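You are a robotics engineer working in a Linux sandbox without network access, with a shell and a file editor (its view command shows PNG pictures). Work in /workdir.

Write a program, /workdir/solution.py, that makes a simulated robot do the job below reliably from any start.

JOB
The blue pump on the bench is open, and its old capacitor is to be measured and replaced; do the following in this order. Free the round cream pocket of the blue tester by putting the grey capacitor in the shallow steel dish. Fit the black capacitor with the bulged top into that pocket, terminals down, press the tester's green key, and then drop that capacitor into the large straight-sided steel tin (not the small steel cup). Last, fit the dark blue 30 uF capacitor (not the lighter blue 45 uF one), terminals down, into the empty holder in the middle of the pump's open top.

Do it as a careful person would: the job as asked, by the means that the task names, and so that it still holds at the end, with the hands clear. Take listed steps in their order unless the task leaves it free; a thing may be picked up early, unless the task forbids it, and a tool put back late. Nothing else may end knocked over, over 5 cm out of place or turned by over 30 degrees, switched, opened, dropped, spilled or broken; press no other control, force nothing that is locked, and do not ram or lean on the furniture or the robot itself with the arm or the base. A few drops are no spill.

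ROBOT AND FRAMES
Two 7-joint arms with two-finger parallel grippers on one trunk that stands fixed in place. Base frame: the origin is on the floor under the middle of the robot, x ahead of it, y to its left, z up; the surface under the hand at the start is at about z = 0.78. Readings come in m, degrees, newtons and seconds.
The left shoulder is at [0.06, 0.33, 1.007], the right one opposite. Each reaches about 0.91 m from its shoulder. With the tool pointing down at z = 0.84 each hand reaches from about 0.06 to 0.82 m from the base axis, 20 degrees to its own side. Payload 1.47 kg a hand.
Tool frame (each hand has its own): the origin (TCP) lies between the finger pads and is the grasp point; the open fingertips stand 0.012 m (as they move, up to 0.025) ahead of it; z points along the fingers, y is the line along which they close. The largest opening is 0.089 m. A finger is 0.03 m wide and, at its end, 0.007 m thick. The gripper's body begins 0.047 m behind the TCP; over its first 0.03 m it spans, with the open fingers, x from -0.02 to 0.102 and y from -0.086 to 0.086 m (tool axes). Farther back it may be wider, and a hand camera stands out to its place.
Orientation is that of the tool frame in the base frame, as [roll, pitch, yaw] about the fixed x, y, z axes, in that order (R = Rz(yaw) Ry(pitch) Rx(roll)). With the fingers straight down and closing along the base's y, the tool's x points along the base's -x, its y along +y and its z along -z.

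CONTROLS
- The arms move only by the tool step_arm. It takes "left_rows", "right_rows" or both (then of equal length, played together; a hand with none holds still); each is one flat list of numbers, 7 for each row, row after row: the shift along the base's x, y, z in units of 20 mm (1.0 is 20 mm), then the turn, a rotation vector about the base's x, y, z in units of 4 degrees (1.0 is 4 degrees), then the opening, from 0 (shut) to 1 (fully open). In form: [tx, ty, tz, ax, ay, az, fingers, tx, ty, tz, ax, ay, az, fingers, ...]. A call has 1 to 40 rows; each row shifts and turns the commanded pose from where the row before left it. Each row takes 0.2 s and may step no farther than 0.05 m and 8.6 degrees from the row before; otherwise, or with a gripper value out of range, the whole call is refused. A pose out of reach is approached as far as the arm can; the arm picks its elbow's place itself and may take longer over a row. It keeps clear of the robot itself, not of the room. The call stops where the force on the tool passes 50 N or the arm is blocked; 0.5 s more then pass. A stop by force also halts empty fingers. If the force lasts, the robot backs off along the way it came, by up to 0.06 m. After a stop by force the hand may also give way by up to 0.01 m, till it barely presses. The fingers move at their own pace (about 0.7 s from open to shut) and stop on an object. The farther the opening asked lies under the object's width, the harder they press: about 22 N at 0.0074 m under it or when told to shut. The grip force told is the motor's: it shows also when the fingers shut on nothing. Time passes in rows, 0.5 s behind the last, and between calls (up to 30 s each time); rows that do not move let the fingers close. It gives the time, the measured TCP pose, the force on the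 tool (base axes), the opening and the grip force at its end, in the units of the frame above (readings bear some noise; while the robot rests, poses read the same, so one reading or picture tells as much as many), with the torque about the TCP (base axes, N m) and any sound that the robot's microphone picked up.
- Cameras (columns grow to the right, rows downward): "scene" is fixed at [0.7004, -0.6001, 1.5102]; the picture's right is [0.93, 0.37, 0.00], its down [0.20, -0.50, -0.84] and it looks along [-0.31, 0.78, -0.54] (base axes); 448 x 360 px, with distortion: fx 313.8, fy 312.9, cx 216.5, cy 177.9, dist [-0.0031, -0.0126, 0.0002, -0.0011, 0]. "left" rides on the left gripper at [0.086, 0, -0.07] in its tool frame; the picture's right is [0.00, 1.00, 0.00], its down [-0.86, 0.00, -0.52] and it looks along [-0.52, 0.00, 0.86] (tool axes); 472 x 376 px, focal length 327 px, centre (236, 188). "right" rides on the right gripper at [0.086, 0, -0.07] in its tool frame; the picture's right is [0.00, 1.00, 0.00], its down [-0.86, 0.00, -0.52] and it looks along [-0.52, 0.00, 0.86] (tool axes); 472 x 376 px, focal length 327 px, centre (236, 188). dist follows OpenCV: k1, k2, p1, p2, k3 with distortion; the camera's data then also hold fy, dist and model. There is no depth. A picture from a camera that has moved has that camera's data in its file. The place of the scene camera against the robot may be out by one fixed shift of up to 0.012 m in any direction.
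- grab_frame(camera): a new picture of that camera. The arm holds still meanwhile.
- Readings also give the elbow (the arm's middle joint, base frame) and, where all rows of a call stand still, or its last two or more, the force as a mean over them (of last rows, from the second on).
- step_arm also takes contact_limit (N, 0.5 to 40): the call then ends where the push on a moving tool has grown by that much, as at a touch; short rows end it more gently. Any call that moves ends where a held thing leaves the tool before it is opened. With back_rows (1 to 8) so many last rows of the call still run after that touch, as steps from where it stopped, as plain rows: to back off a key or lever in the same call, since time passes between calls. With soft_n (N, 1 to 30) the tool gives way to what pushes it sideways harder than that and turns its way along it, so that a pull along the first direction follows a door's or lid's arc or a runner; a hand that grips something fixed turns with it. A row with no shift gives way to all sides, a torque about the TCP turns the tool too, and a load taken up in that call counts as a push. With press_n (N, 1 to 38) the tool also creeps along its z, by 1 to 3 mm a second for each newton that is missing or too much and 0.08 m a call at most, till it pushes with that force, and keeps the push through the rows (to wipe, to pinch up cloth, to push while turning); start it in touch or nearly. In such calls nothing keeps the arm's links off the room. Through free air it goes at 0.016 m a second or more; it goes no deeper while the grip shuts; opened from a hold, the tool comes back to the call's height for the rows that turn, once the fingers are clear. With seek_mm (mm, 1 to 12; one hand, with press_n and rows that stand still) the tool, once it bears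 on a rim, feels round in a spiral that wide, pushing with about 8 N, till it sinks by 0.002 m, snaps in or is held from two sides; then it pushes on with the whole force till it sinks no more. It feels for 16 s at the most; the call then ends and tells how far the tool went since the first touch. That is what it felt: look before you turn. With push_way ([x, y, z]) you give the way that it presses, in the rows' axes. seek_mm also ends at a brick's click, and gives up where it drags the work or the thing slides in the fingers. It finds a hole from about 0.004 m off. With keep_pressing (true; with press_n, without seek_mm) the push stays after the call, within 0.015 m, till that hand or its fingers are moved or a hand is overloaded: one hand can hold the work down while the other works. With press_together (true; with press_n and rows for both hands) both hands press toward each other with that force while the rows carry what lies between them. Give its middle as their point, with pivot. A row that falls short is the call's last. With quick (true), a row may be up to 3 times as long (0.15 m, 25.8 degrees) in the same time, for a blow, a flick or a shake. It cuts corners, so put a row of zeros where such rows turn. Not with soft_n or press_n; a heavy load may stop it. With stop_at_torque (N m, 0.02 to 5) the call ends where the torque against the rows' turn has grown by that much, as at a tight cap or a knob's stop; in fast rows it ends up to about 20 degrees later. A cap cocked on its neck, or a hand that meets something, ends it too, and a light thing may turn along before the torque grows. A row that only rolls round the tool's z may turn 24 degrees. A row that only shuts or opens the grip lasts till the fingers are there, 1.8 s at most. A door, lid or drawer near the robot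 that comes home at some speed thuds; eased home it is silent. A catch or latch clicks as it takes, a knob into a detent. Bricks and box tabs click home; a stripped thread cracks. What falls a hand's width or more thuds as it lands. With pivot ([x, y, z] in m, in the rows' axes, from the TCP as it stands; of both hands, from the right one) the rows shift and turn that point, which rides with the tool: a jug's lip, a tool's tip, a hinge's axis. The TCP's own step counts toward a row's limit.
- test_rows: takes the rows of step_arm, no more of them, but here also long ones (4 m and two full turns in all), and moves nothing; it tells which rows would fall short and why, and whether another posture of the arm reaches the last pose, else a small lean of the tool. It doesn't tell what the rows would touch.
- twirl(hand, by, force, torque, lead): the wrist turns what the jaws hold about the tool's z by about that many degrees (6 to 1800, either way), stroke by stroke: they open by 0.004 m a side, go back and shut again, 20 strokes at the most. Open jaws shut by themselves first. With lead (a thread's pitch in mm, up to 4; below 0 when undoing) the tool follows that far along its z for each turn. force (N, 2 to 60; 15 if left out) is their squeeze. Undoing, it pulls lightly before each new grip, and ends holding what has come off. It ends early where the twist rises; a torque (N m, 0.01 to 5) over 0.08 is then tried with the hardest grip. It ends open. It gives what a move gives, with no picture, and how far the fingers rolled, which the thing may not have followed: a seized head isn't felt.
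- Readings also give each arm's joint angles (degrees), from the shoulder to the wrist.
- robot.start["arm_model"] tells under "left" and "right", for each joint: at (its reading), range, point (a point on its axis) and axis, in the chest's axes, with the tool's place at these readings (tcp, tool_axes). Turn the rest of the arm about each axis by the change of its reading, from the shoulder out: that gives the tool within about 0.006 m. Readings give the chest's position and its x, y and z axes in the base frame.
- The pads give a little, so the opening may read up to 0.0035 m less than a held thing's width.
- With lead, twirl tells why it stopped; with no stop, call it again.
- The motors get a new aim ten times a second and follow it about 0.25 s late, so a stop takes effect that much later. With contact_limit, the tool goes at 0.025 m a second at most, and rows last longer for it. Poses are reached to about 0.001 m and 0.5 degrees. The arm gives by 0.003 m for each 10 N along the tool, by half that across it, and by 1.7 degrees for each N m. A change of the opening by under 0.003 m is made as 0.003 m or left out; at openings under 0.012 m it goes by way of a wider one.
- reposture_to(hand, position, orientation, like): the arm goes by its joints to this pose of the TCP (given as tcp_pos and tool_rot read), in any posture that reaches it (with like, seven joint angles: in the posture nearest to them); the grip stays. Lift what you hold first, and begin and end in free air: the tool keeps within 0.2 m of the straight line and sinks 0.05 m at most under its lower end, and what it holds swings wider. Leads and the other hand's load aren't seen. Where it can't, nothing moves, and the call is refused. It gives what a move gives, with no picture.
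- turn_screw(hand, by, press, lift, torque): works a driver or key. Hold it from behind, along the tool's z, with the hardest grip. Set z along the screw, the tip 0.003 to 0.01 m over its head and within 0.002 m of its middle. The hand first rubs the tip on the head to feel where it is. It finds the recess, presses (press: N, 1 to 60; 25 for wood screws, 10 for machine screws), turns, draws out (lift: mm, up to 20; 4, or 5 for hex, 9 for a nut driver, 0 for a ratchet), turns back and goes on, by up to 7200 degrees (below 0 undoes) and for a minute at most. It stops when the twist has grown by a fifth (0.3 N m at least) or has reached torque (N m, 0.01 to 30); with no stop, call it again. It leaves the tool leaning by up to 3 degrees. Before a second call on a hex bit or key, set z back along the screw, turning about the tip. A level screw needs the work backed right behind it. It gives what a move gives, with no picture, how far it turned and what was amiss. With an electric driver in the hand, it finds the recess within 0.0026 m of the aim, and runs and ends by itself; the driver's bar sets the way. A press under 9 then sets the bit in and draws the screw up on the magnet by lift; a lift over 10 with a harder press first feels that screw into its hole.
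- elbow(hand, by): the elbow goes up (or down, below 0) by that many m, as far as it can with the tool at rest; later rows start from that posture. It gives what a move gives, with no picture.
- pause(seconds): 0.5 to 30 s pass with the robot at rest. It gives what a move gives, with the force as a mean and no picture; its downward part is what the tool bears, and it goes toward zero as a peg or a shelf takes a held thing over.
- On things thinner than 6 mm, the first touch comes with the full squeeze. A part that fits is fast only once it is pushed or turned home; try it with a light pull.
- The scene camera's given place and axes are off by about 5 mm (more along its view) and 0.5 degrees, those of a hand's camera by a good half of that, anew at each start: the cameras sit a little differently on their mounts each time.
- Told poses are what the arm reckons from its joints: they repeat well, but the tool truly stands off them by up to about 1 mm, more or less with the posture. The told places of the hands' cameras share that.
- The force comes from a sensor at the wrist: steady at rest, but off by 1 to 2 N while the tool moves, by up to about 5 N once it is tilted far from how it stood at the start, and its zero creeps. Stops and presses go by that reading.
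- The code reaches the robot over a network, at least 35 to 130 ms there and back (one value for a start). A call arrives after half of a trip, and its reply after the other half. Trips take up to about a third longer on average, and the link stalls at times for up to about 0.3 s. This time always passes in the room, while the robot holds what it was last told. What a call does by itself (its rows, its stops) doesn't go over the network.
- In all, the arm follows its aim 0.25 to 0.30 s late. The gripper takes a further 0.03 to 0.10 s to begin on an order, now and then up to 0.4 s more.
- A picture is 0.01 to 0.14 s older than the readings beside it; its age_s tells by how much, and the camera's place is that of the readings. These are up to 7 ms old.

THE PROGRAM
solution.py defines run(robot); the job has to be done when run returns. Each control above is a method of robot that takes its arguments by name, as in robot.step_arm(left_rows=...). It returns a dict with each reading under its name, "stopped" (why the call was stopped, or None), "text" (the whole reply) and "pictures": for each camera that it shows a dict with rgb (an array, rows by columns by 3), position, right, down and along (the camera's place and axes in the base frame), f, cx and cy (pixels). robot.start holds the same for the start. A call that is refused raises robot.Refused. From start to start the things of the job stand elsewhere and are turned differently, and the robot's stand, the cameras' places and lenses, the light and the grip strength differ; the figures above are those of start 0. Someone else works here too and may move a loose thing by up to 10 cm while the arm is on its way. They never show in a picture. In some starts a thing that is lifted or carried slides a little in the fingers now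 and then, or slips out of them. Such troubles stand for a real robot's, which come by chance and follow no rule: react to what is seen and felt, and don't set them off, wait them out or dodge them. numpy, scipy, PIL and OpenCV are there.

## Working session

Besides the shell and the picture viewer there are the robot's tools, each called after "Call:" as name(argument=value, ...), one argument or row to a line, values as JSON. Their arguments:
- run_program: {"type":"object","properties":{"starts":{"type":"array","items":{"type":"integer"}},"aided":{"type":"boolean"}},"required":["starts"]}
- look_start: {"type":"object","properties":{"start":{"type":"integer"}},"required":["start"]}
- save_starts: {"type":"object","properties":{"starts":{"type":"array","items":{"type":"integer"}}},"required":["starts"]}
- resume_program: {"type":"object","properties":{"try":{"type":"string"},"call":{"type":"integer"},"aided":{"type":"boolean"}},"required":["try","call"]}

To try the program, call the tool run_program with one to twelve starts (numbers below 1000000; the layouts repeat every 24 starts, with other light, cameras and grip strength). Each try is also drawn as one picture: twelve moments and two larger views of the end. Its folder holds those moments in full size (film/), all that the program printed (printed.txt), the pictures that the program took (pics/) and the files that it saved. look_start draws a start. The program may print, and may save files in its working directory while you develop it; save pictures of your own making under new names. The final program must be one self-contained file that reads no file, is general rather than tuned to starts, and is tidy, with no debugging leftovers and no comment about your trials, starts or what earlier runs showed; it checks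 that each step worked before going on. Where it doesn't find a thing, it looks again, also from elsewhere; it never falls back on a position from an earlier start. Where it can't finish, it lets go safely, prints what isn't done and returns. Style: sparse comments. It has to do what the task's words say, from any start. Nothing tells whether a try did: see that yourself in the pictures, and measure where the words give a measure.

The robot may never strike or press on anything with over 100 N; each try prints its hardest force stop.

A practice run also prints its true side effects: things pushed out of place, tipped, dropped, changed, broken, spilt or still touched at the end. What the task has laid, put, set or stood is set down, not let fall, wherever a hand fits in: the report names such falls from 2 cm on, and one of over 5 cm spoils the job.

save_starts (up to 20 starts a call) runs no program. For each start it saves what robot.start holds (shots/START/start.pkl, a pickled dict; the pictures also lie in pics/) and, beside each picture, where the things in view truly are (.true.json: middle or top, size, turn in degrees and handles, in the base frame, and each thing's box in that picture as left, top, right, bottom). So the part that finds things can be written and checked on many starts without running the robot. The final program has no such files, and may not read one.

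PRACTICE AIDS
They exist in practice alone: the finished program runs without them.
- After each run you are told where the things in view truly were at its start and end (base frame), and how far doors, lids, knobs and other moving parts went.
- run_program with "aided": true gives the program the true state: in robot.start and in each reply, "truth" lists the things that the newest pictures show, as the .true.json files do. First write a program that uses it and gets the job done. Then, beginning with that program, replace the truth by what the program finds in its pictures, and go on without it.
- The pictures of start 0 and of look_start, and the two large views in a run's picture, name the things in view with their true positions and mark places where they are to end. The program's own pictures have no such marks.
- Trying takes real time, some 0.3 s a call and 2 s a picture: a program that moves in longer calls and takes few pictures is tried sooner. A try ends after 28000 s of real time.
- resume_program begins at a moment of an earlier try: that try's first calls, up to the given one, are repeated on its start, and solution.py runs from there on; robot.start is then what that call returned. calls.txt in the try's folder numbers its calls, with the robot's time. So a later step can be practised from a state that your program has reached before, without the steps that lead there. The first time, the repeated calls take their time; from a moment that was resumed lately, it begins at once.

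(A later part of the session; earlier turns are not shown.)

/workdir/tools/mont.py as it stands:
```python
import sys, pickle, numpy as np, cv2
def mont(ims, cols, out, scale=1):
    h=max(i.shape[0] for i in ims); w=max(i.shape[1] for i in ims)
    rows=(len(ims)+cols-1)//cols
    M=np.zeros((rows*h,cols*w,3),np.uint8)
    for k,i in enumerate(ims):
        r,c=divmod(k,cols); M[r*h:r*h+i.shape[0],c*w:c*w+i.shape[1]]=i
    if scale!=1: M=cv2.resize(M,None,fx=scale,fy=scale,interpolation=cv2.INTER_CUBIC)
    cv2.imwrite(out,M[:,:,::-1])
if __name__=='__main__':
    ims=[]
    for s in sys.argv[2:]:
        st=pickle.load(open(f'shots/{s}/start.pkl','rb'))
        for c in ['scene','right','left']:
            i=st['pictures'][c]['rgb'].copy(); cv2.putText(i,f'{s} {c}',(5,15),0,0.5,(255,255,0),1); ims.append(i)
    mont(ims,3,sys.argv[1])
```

View /workdir/v/e.png

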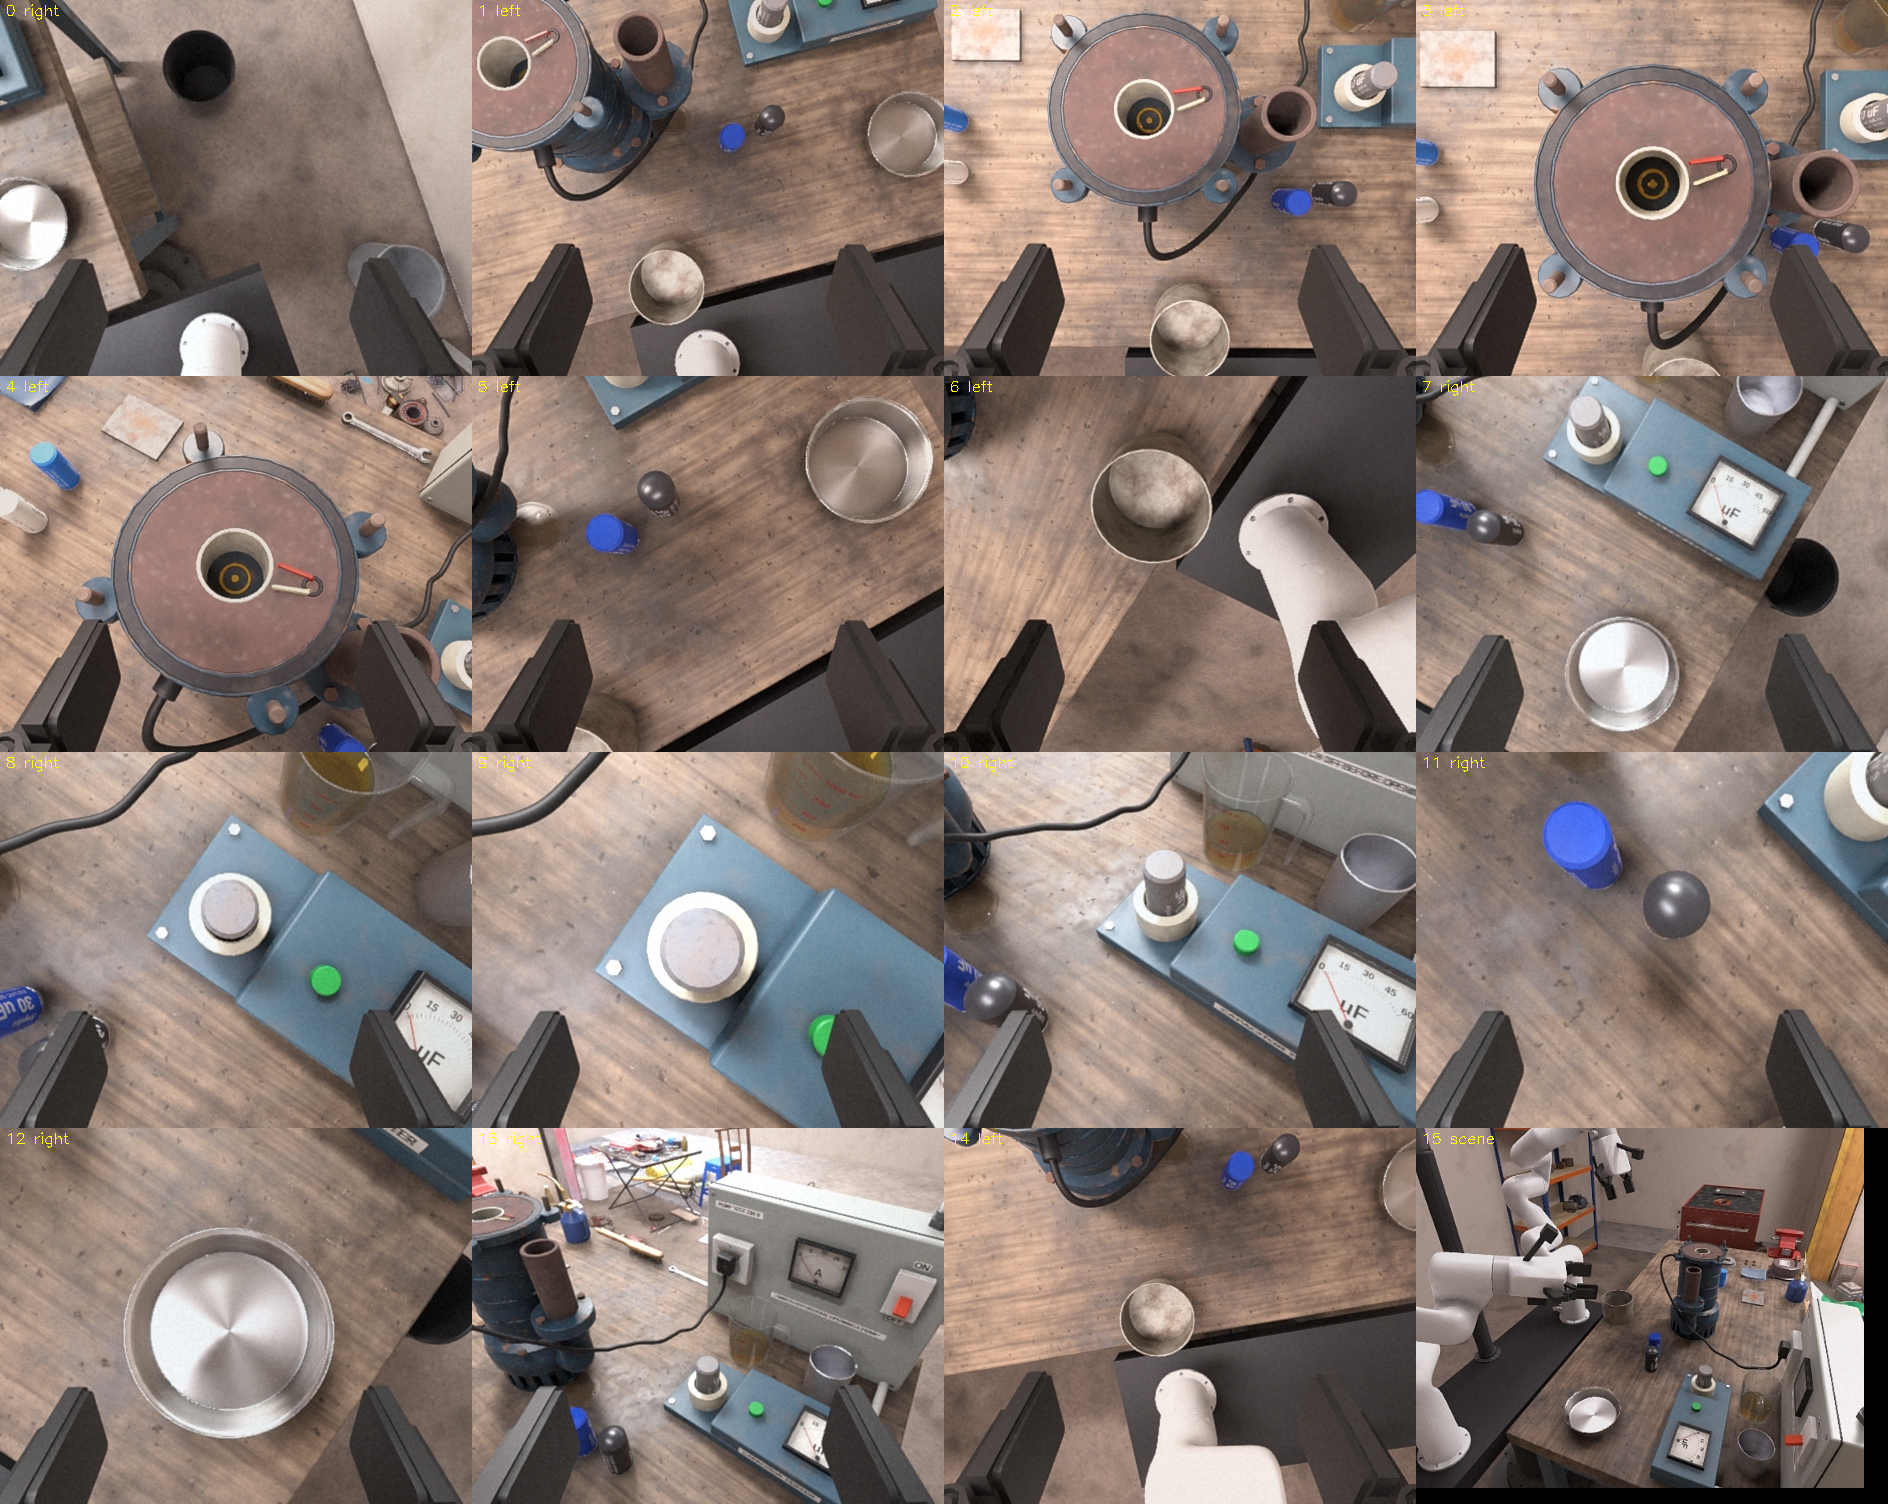

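```bash
cd /workdir; cat > tools/cam.py <<'E'
import numpy as np, cv2, pickle
class Cam:
    def __init__(s,p):
        s.rgb=p['rgb']; s.c=np.array(p['position'],float); s.R=np.array([p['right'],p['down'],p['along']],float)
        s.K=np.array([[p['f'],0,p['cx']],[0,p.get('fy',p['f']),p['cy']],[0,0,1.]]); s.d=np.array(p.get('dist',[0]*5),float)
    def proj(s,X):
        X=np.asarray(X,float); Y=(X.reshape(-1,3)-s.c)@s.R.T
        return cv2.projectPoints(Y,np.zeros(3),np.zeros(3),s.K,s.d)[0].reshape(X.shape[:-1]+(2,))
    def ray(s,uv):
        n=cv2.undistortPoints(np.array(uv,float).reshape(-1,1,2),s.K,s.d).reshape(-1,2)
        r=np.c_[n,np.ones(len(n))]@s.R; return (r/np.linalg.norm(r,axis=1)[:,None])
    def at(s,uv,z):
        r=s.ray(uv); return s.c+r*((z-s.c[2])/r[:,2])[:,None]
def tri(obs):
    A=np.zeros((3,3)); b=np.zeros(3)
    for c,uv in obs:
        r=c.ray(uv)[0]; M=np.eye(3)-np.outer(r,r); A+=M; b+=M@c.c
    X=np.linalg.solve(A,b); return X,[np.linalg.norm(c.proj(X)-uv).round(1) for c,uv in obs]
E
python3 - <<'E'
import sys; sys.path.insert(0,'tools')
from cam import *
np.set_printoptions(precision=3,suppress=True)
S=pickle.load(open('runs/003_start0/shots.pkl','rb'))
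C=[Cam(list(g['pictures'].values())[0]) for g in S]
def T(name,*pts):
    obs=[(C[(y//376)*4+x//472],np.array([x%472,y%376])) for x,y in pts]
    X,e=tri(obs); print(name,X,X-[.65,.065,0],[float(a) for a in e])
T('holder rim',(503,62),(1144,109),(1652,182),(234,565))
T('holder floor',(1149,120),(1652,184),(235,578))
T('pipe top',(640,37),(1289,112),(1824,183),(540,1248))
T('stud far right',(1227,30),(1760,84),(381,520))
T('stud far left',(1061,25),(1550,78),(200,429))
T('stud near left',(1058,186),(1545,280),(83,600))
T('stud near right',(1224,186),(1753,281),(279,716),(575,107))
T('cord gland',(546,166),(1148,219),(1653,314),(167,697))
T('key',(826,1),(1658,466),(326,981),(1246,941),(756,1408))
T('grey top',(1384,75),(1586,408),(231,906),(701,953),(1165,866),(708,1363))
T('black top',(769,117),(1344,193),(1856,238),(656,490),(1484,526),(1677,902),(988,994))
T('blue top',(731,137),(1298,203),(606,533),(1575,834))
T('cup top',(1378,863),(830,1360),(1756,1443))
T('tester corner screw near',(748,57),(615,411),(1552,454),(161,933),(614,967),(1110,926))
T('tester corner screw far',(1328,52),(234,829),(707,832))
T('tester body near-right',(1763,578),(1690,1490)) 
T('plug',(727,1262),(1786,1350))
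T('breaker',(902,1307),(1793,1440))
T('beaker top',(1243,765),(755,1310),(1762,1386))
for i,pts,z in [(7,[(1545,460),(1605,493),(1652,400),(1763,578),(1810,482)],.832),(8,[(147,935),(233,816),(237,1001),(329,872)],.80),(3,[(1535,182),(1771,182),(1554,182),(1751,182),(1616,182),(1689,182),(1620,182)],1.09)]:
    print(i,C[i].at([(x%472,y%376) for x,y in pts],z)-[.65,.065,0])
E
python3 - <<'E'
import cv2,pickle
S=pickle.load(open('/workdir/runs/003_start0/shots.pkl','rb'))
import sys; sys.path.insert(0,'/workdir/tools')
from mont import mont
mont([list(S[i]['pictures'].values())[0]['rgb'] for i in (13,15,10,4)],2,'/workdir/v/e.png',2)
E
```

```text
holder rim [0.551 0.391 1.09 ] [-0.099  0.326  1.09 ] [0.9, 0.8, 0.1, 1.5]
holder floor [0.55 0.39 1.05] [-0.1    0.325  1.05 ] [0.8, 0.2, 0.9]
pipe top [0.547 0.27  1.078] [-0.103  0.205  1.078] [4.2, 4.4, 5.0, 5.9]
stud far right [0.605 0.329 1.117] [-0.045  0.264  1.117] [6.5, 1.6, 6.3]
stud far left [0.611 0.451 1.109] [-0.039  0.386  1.109] [4.0, 2.0, 2.7]
stud near left [0.487 0.459 1.094] [-0.163  0.394  1.094] [1.6, 1.4, 3.0]
stud near right [0.49  0.33  1.109] [-0.16   0.265  1.109] [2.7, 3.6, 1.5, 2.2]
cord gland [0.457 0.389 1.065] [-0.193  0.324  1.065] [1.3, 2.4, 3.6, 2.7]
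key [ 0.642 -0.025  0.842] [-0.008 -0.09   0.842] [0.5, 0.3, 3.1, 1.0, 2.0]
grey top [0.645 0.069 0.884] [-0.005  0.004  0.884] [2.4, 2.8, 3.3, 7.7, 3.4, 2.6]
black top [0.474 0.115 0.862] [-0.176  0.05   0.862] [3.0, 2.8, 3.1, 3.4, 4.0, 5.1, 7.1]
blue top [0.462 0.183 0.858] [-0.188  0.118  0.858] [1.3, 1.1, 3.3, 7.1]
cup top [ 0.803 -0.089  0.847] [ 0.153 -0.154  0.847] [5.6, 2.7, 1.2]
tester corner screw near [0.596 0.111 0.806] [-0.054  0.046  0.806] [2.2, 3.2, 2.6, 0.7, 2.3, 2.4]
tester corner screw far [0.714 0.112 0.8  ] [0.064 0.047 0.8  ] [1.1, 1.3, 1.0]
tester body near-right [ 0.64  -0.222  0.781] [-0.01  -0.287  0.781] [32.1, 20.9]
plug [0.85  0.172 0.937] [0.2   0.107 0.937] [0.5, 0.4]
breaker [ 0.851 -0.15   0.97 ] [ 0.201 -0.215  0.97 ] [0.4, 0.4]
beaker top [0.806 0.077 0.883] [0.156 0.012 0.883] [6.4, 0.4, 2.6]
7 [[-0.072  0.041  0.832]
 [-0.07  -0.048  0.832]
 [ 0.064 -0.04   0.832]
 [-0.063 -0.279  0.832]
 [ 0.075 -0.269  0.832]]
8 [[-0.065  0.057  0.8  ]
 [ 0.072  0.055  0.8  ]
 [-0.067 -0.047  0.8  ]
 [ 0.08  -0.048  0.8  ]]
3 [[-0.099  0.402  1.09 ]
 [-0.099  0.248  1.09 ]
 [-0.099  0.39   1.09 ]
 [-0.099  0.261  1.09 ]
 [-0.099  0.349  1.09 ]
 [-0.099  0.301  1.09 ]
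 [-0.099  0.346  1.09 ]]
```

View /workdir/v/e.png

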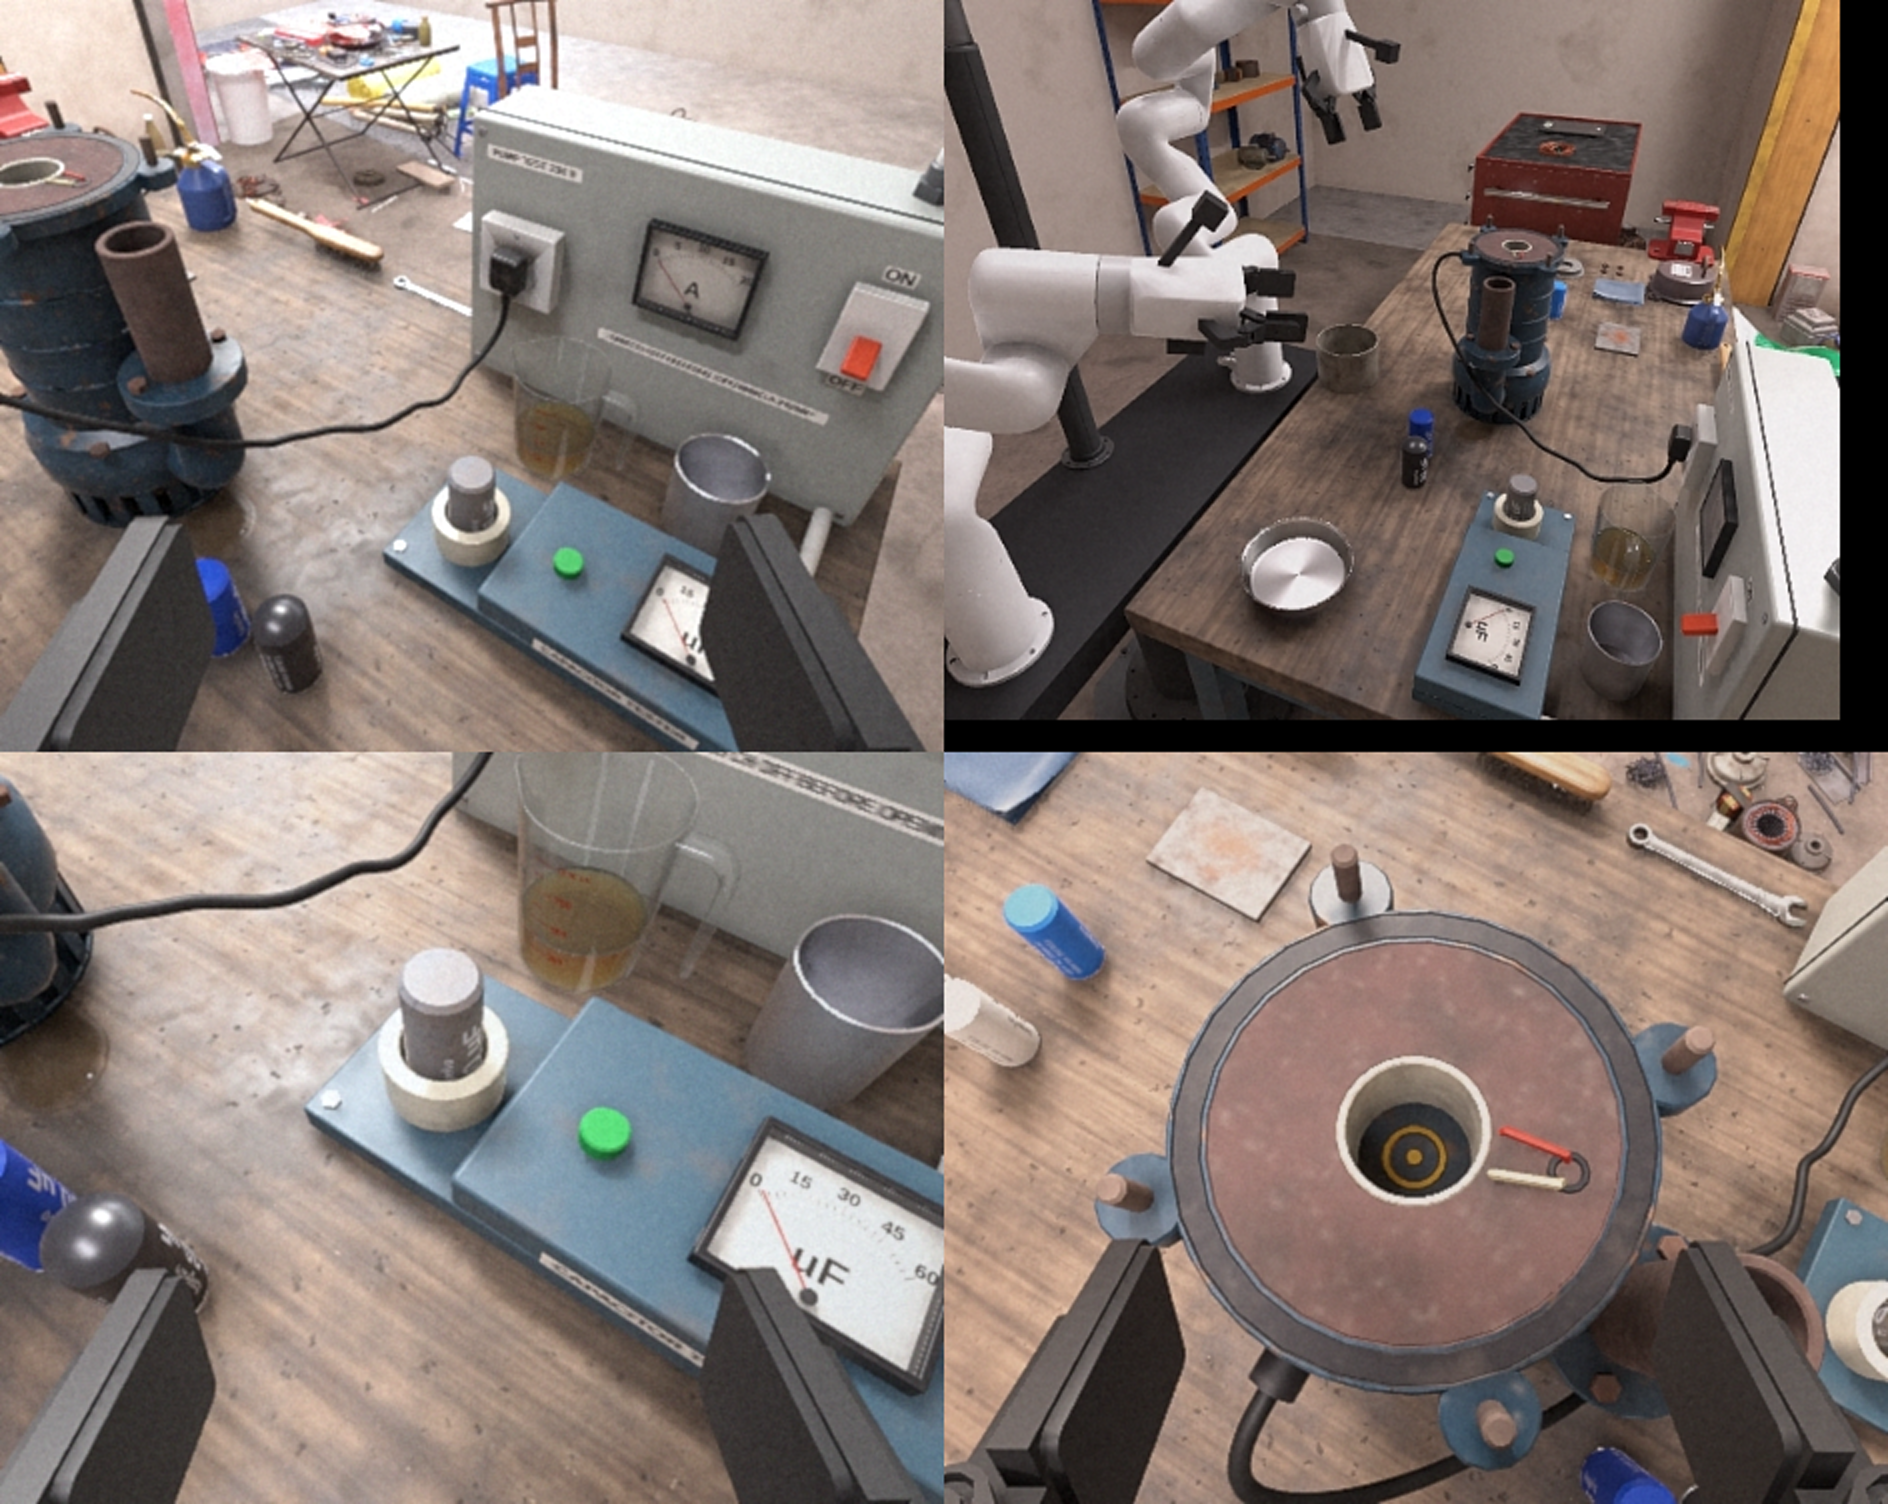

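```bash
cd /workdir; python3 - <<'E'
import sys; sys.path.insert(0,'tools')
from cam import *
np.set_printoptions(precision=3,suppress=True)
S=pickle.load(open('runs/003_start0/shots.pkl','rb'))
C=[Cam(list(g['pictures'].values())[0]) for g in S]
sc=(np.array([(1462,257),(1443,260),(1435,280),(1437,310),(1450,345),(1475,385),(1510,412),(1545,445),(1580,467),(1605,478),(1640,479),(1668,473),(1680,455)])-[944,0])/2
pl={2:np.array([(1148,219),(1150,245),(1165,258),(1190,250),(1220,222),(1250,178),(1280,130),(1302,82),(1302,45),(1309,25),(1303,0)])-[944,0],
13:np.array([(-100,380),(0,400),(60,412),(130,433),(240,443),(300,437),(370,425),(410,407),(450,398),(470,368),(497,335),(508,295)])/2,
1:np.array([(546,166),(555,190),(578,200),(605,188),(640,150),(660,118),(685,85),(693,55),(700,30),(705,10)])-[472,0]}
def dens(p): 
    t=np.linspace(0,len(p)-1,400); return np.c_[np.interp(t,range(len(p)),p[:,0]),np.interp(t,range(len(p)),p[:,1])]
for uv in sc:
    X=C[15].c+np.linspace(.6,1.5,900)[:,None]*C[15].ray(uv)
    X=X[X[:,2]>0.78]
    D=np.array([np.linalg.norm(C[i].proj(X)[:,None]-dens(p),axis=2).min(1) for i,p in pl.items()])
    k=np.minimum(D,10).sum(0).argmin(); print(X[k]-[.65,.065,0],D[:,k].round(1))
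def T(name,*obs):
    X,e=tri([(C[i],np.array(uv)) for i,uv in obs]); print(name,X-[.65,.065,0],[float(a) for a in e])
T('box top left front',(13,(473/2,108/2)),(15,((1737-944)/2,343/2)))
T('box foot left front',(10,(453/2,(815-752)/2)),(4,((1785-944)/2,(995-752)/2)))
T('box foot right front',(13,(843/2,527/2)),(7,(1838-1416,410-376)))
T('cup',(13,(722/2,466/2)),(15,((1624-944)/2,630/2)),(10,(872/2,(973-752)/2)))
T('beaker',(13,(562/2,360/2)),(10,(606/2,(795-752)/2)),(15,((1630-944)/2,505/2)))
T('pocket rim',(13,(471/2,515/2)),(10,(443/2,(1050-752)/2)),(8,(230,914-752)),(9,(702-472,947-752)),(7,(1594-1416,428-376)))
T('pipe',(13,(135/2,238/2)),(15,((1498-944)/2,284/2)),(2,(1289-944,112)),(1,(640-472,37)))
T('flange',(13,(183/2,372/2)),(15,((1492-944)/2,348/2)),(1,(657-472,80)))
T('45uF top',(4,((1032-944)/2,(908-752)/2)),(3,(1422-1416,152)))
E
```

```text
[-0.145  0.154  1.142] [121.1 112.5   0.3]
[-0.218  0.32   1.056] [ 0.1 46.2  3. ]
[-0.23   0.318  1.016] [ 0.2 18.   0.6]
[-0.228  0.334  0.948] [0.2 7.5 2. ]
[-0.17   0.222  0.948] [0.4 2.  7. ]
[-0.112  0.177  0.909] [0.  2.2 1.4]
[-0.045  0.14   0.9  ] [0.7 8.  1. ]
[0.018 0.116 0.87 ] [0.6 1.7 5. ]
[0.074 0.104 0.854] [ 0.2  2.6 32.4]
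[0.112 0.103 0.846] [ 0.2  0.9 52.7]
[0.16  0.107 0.858] [26.4  0.1 87.2]
[0.193 0.109 0.879] [ 59.4   0.2 120. ]
[0.201 0.113 0.913] [ 85.1   5.7 146.6]
box top left front [0.234 0.178 1.071] [0.7, 0.5]
box foot left front [0.217 0.157 0.778] [4.4, 4.5]
box foot right front [ 0.206 -0.267  0.784] [0.4, 0.6]
cup [ 0.152 -0.156  0.849] [1.5, 1.5, 4.0]
beaker [0.144 0.007 0.893] [2.5, 5.0, 0.2]
pocket rim [-0.006  0.005  0.828] [2.4, 1.1, 2.3, 4.3, 3.5]
pipe [-0.103  0.205  1.081] [5.7, 1.8, 3.9, 5.0]
flange [-0.104  0.208  0.964] [4.7, 2.5, 3.5]
45uF top [-0.082  0.511  1.048] [10.7, 10.9]
```

```bash
cd /workdir; python3 - <<'E'
import sys; sys.path.insert(0,'tools')
from cam import *
from mont import mont
from scipy.spatial.transform import Rotation as Rot
ims=[]
for s,h in [(16,'left'),(2,'right'),(22,'right'),(5,'left')]:
    st=pickle.load(open(f'shots/{s}/start.pkl','rb')); c=Cam(st['pictures'][h])
    R=Rot.from_euler('xyz',st[h+'_tool_rot'],degrees=True).as_matrix(); p=np.array(st[h+'_tcp_pos'])
    print(s,h,((c.c-p)@R).round(4),(c.R@R).round(4).tolist(),c.K[0,0],c.K[:2,2],st[h+'_opening'])
    im=(255*(c.rgb/255.)**0.6).astype(np.uint8)
    im=cv2.resize(im,None,fx=3,fy=3,interpolation=cv2.INTER_CUBIC)
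    for sg in (-1,1):
        w=st[h+'_opening']/2
        P=np.array([[-.015,sg*w,-.025],[-.015,sg*w,.012],[.015,sg*w,.012],[.015,sg*(w+.007),.012],[.015,sg*(w+.007),-.025]])
        uv=c.proj(P@R.T+p)
        cv2.polylines(im,[((uv+.5)*3).astype(np.int32)],False,(0,255,0),1)
    ims.append(im[3*225:])
mont(ims,1,'v/e.png')
for s in range(24):
    st=pickle.load(open(f'shots/{s}/start.pkl','rb')); print([ (st['pictures'][h]['f'],st['pictures'][h]['cx'],st['pictures'][h]['cy'],st['pictures'][h]['rgb'].shape[:2],'dist' in st['pictures'][h]) for h in ('left','right','scene')])
E
```

```text
16 left [ 0.0861 -0.     -0.0702] [[-0.001, 1.0, -0.0003], [-0.8558, -0.0011, -0.5172], [-0.5172, -0.0002, 0.8558]] 327.1 [236. 188.] 0.0888
2 right [ 0.0865 -0.0006 -0.0697] [[-0.0005, 1.0, -0.0014], [-0.8556, -0.0011, -0.5178], [-0.5178, 0.0009, 0.8556]] 327.1 [236. 188.] 0.0888
22 right [ 0.0855  0.0005 -0.0696] [[-0.0005, 1.0, 0.0002], [-0.8556, -0.0003, -0.5176], [-0.5176, -0.0005, 0.8556]] 327.1 [236. 188.] 0.0887
5 left [ 0.0868 -0.0002 -0.0704] [[-0.001, 1.0, 0.001], [-0.8562, -0.0003, -0.5167], [-0.5167, -0.0014, 0.8562]] 327.1 [236. 188.] 0.0887
[(327.1, 236.0, 188.0, (376, 472), False), (327.1, 236.0, 188.0, (376, 472), False), (313.8, 216.5, 177.9, (360, 448), True)]
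[(327.1, 236.0, 188.0, (376, 472), False), (327.1, 236.0, 188.0, (376, 472), False), (344.4, 216.5, 177.9, (360, 448), True)]
[(327.1, 236.0, 188.0, (376, 472), False), (327.1, 236.0, 188.0, (376, 472), False), (459.8, 216.5, 177.9, (360, 448), True)]
[(327.1, 236.0, 188.0, (376, 472), False), (327.1, 236.0, 188.0, (376, 472), False), (450.5, 216.5, 177.9, (360, 448), True)]
[(327.1, 236.0, 188.0, (376, 472), False), (327.1, 236.0, 188.0, (376, 472), False), (429.3, 216.5, 177.9, (360, 448), True)]
[(327.1, 236.0, 188.0, (376, 472), False), (327.1, 236.0, 188.0, (376, 472), False), (429.4, 216.5, 177.9, (360, 448), True)]
[(327.1, 236.0, 188.0, (376, 472), False), (327.1, 236.0, 188.0, (376, 472), False), (492.3, 216.5, 177.9, (360, 448), True)]
[(327.1, 236.0, 188.0, (376, 472), False), (327.1, 236.0, 188.0, (376, 472), False), (353.3, 216.5, 177.9, (360, 448), True)]
[(327.1, 236.0, 188.0, (376, 472), False), (327.1, 236.0, 188.0, (376, 472), False), (439.1, 216.5, 177.9, (360, 448), True)]
[(327.1, 236.0, 188.0, (376, 472), False), (327.1, 236.0, 188.0, (376, 472), False), (408.5, 216.5, 177.9, (360, 448), True)]
[(327.1, 236.0, 188.0, (376, 472), False), (327.1, 236.0, 188.0, (376, 472), False), (462.0, 216.5, 177.9, (360, 448), True)]
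[(327.1, 236.0, 188.0, (376, 472), False), (327.1, 236.0, 188.0, (376, 472), False), (394.4, 216.5, 177.9, (360, 448), True)]
[(327.1, 236.0, 188.0, (376, 472), False), (327.1, 236.0, 188.0, (376, 472), False), (466.0, 216.5, 177.9, (360, 448), True)]
[(327.1, 236.0, 188.0, (376, 472), False), (327.1, 236.0, 188.0, (376, 472), False), (365.8, 216.5, 177.9, (360, 448), True)]
[(327.1, 236.0, 188.0, (376, 472), False), (327.1, 236.0, 188.0, (376, 472), False), (455.8, 216.5, 177.9, (360, 448), True)]
[(327.1, 236.0, 188.0, (376, 472), False), (327.1, 236.0, 188.0, (376, 472), False), (493.4, 216.5, 177.9, (360, 448), True)]
[(327.1, 236.0, 188.0, (376, 472), False), (327.1, 236.0, 188.0, (376, 472), False), (493.4, 216.5, 177.9, (360, 448), True)]
[(327.1, 236.0, 188.0, (376, 472), False), (327.1, 236.0, 188.0, (376, 472), False), (310.2, 216.5, 177.9, (360, 448), True)]
[(327.1, 236.0, 188.0, (376, 472), False), (327.1, 236.0, 188.0, (376, 472), False), (430.3, 216.5, 177.9, (360, 448), True)]
[(327.1, 236.0, 188.0, (376, 472), False), (327.1, 236.0, 188.0, (376, 472), False), (307.6, 216.5, 177.9, (360, 448), True)]
[(327.1, 236.0, 188.0, (376, 472), False), (327.1, 236.0, 188.0, (376, 472), False), (428.1, 216.5, 177.9, (360, 448), True)]
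[(327.1, 236.0, 188.0, (376, 472), False), (327.1, 236.0, 188.0, (376, 472), False), (377.9, 216.5, 177.9, (360, 448), True)]
[(327.1, 236.0, 188.0, (376, 472), False), (327.1, 236.0, 188.0, (376, 472), False), (493.4, 216.5, 177.9, (360, 448), True)]
[(327.1, 236.0, 188.0, (376, 472), False), (327.1, 236.0, 188.0, (376, 472), False), (396.4, 216.5, 177.9, (360, 448), True)]
```

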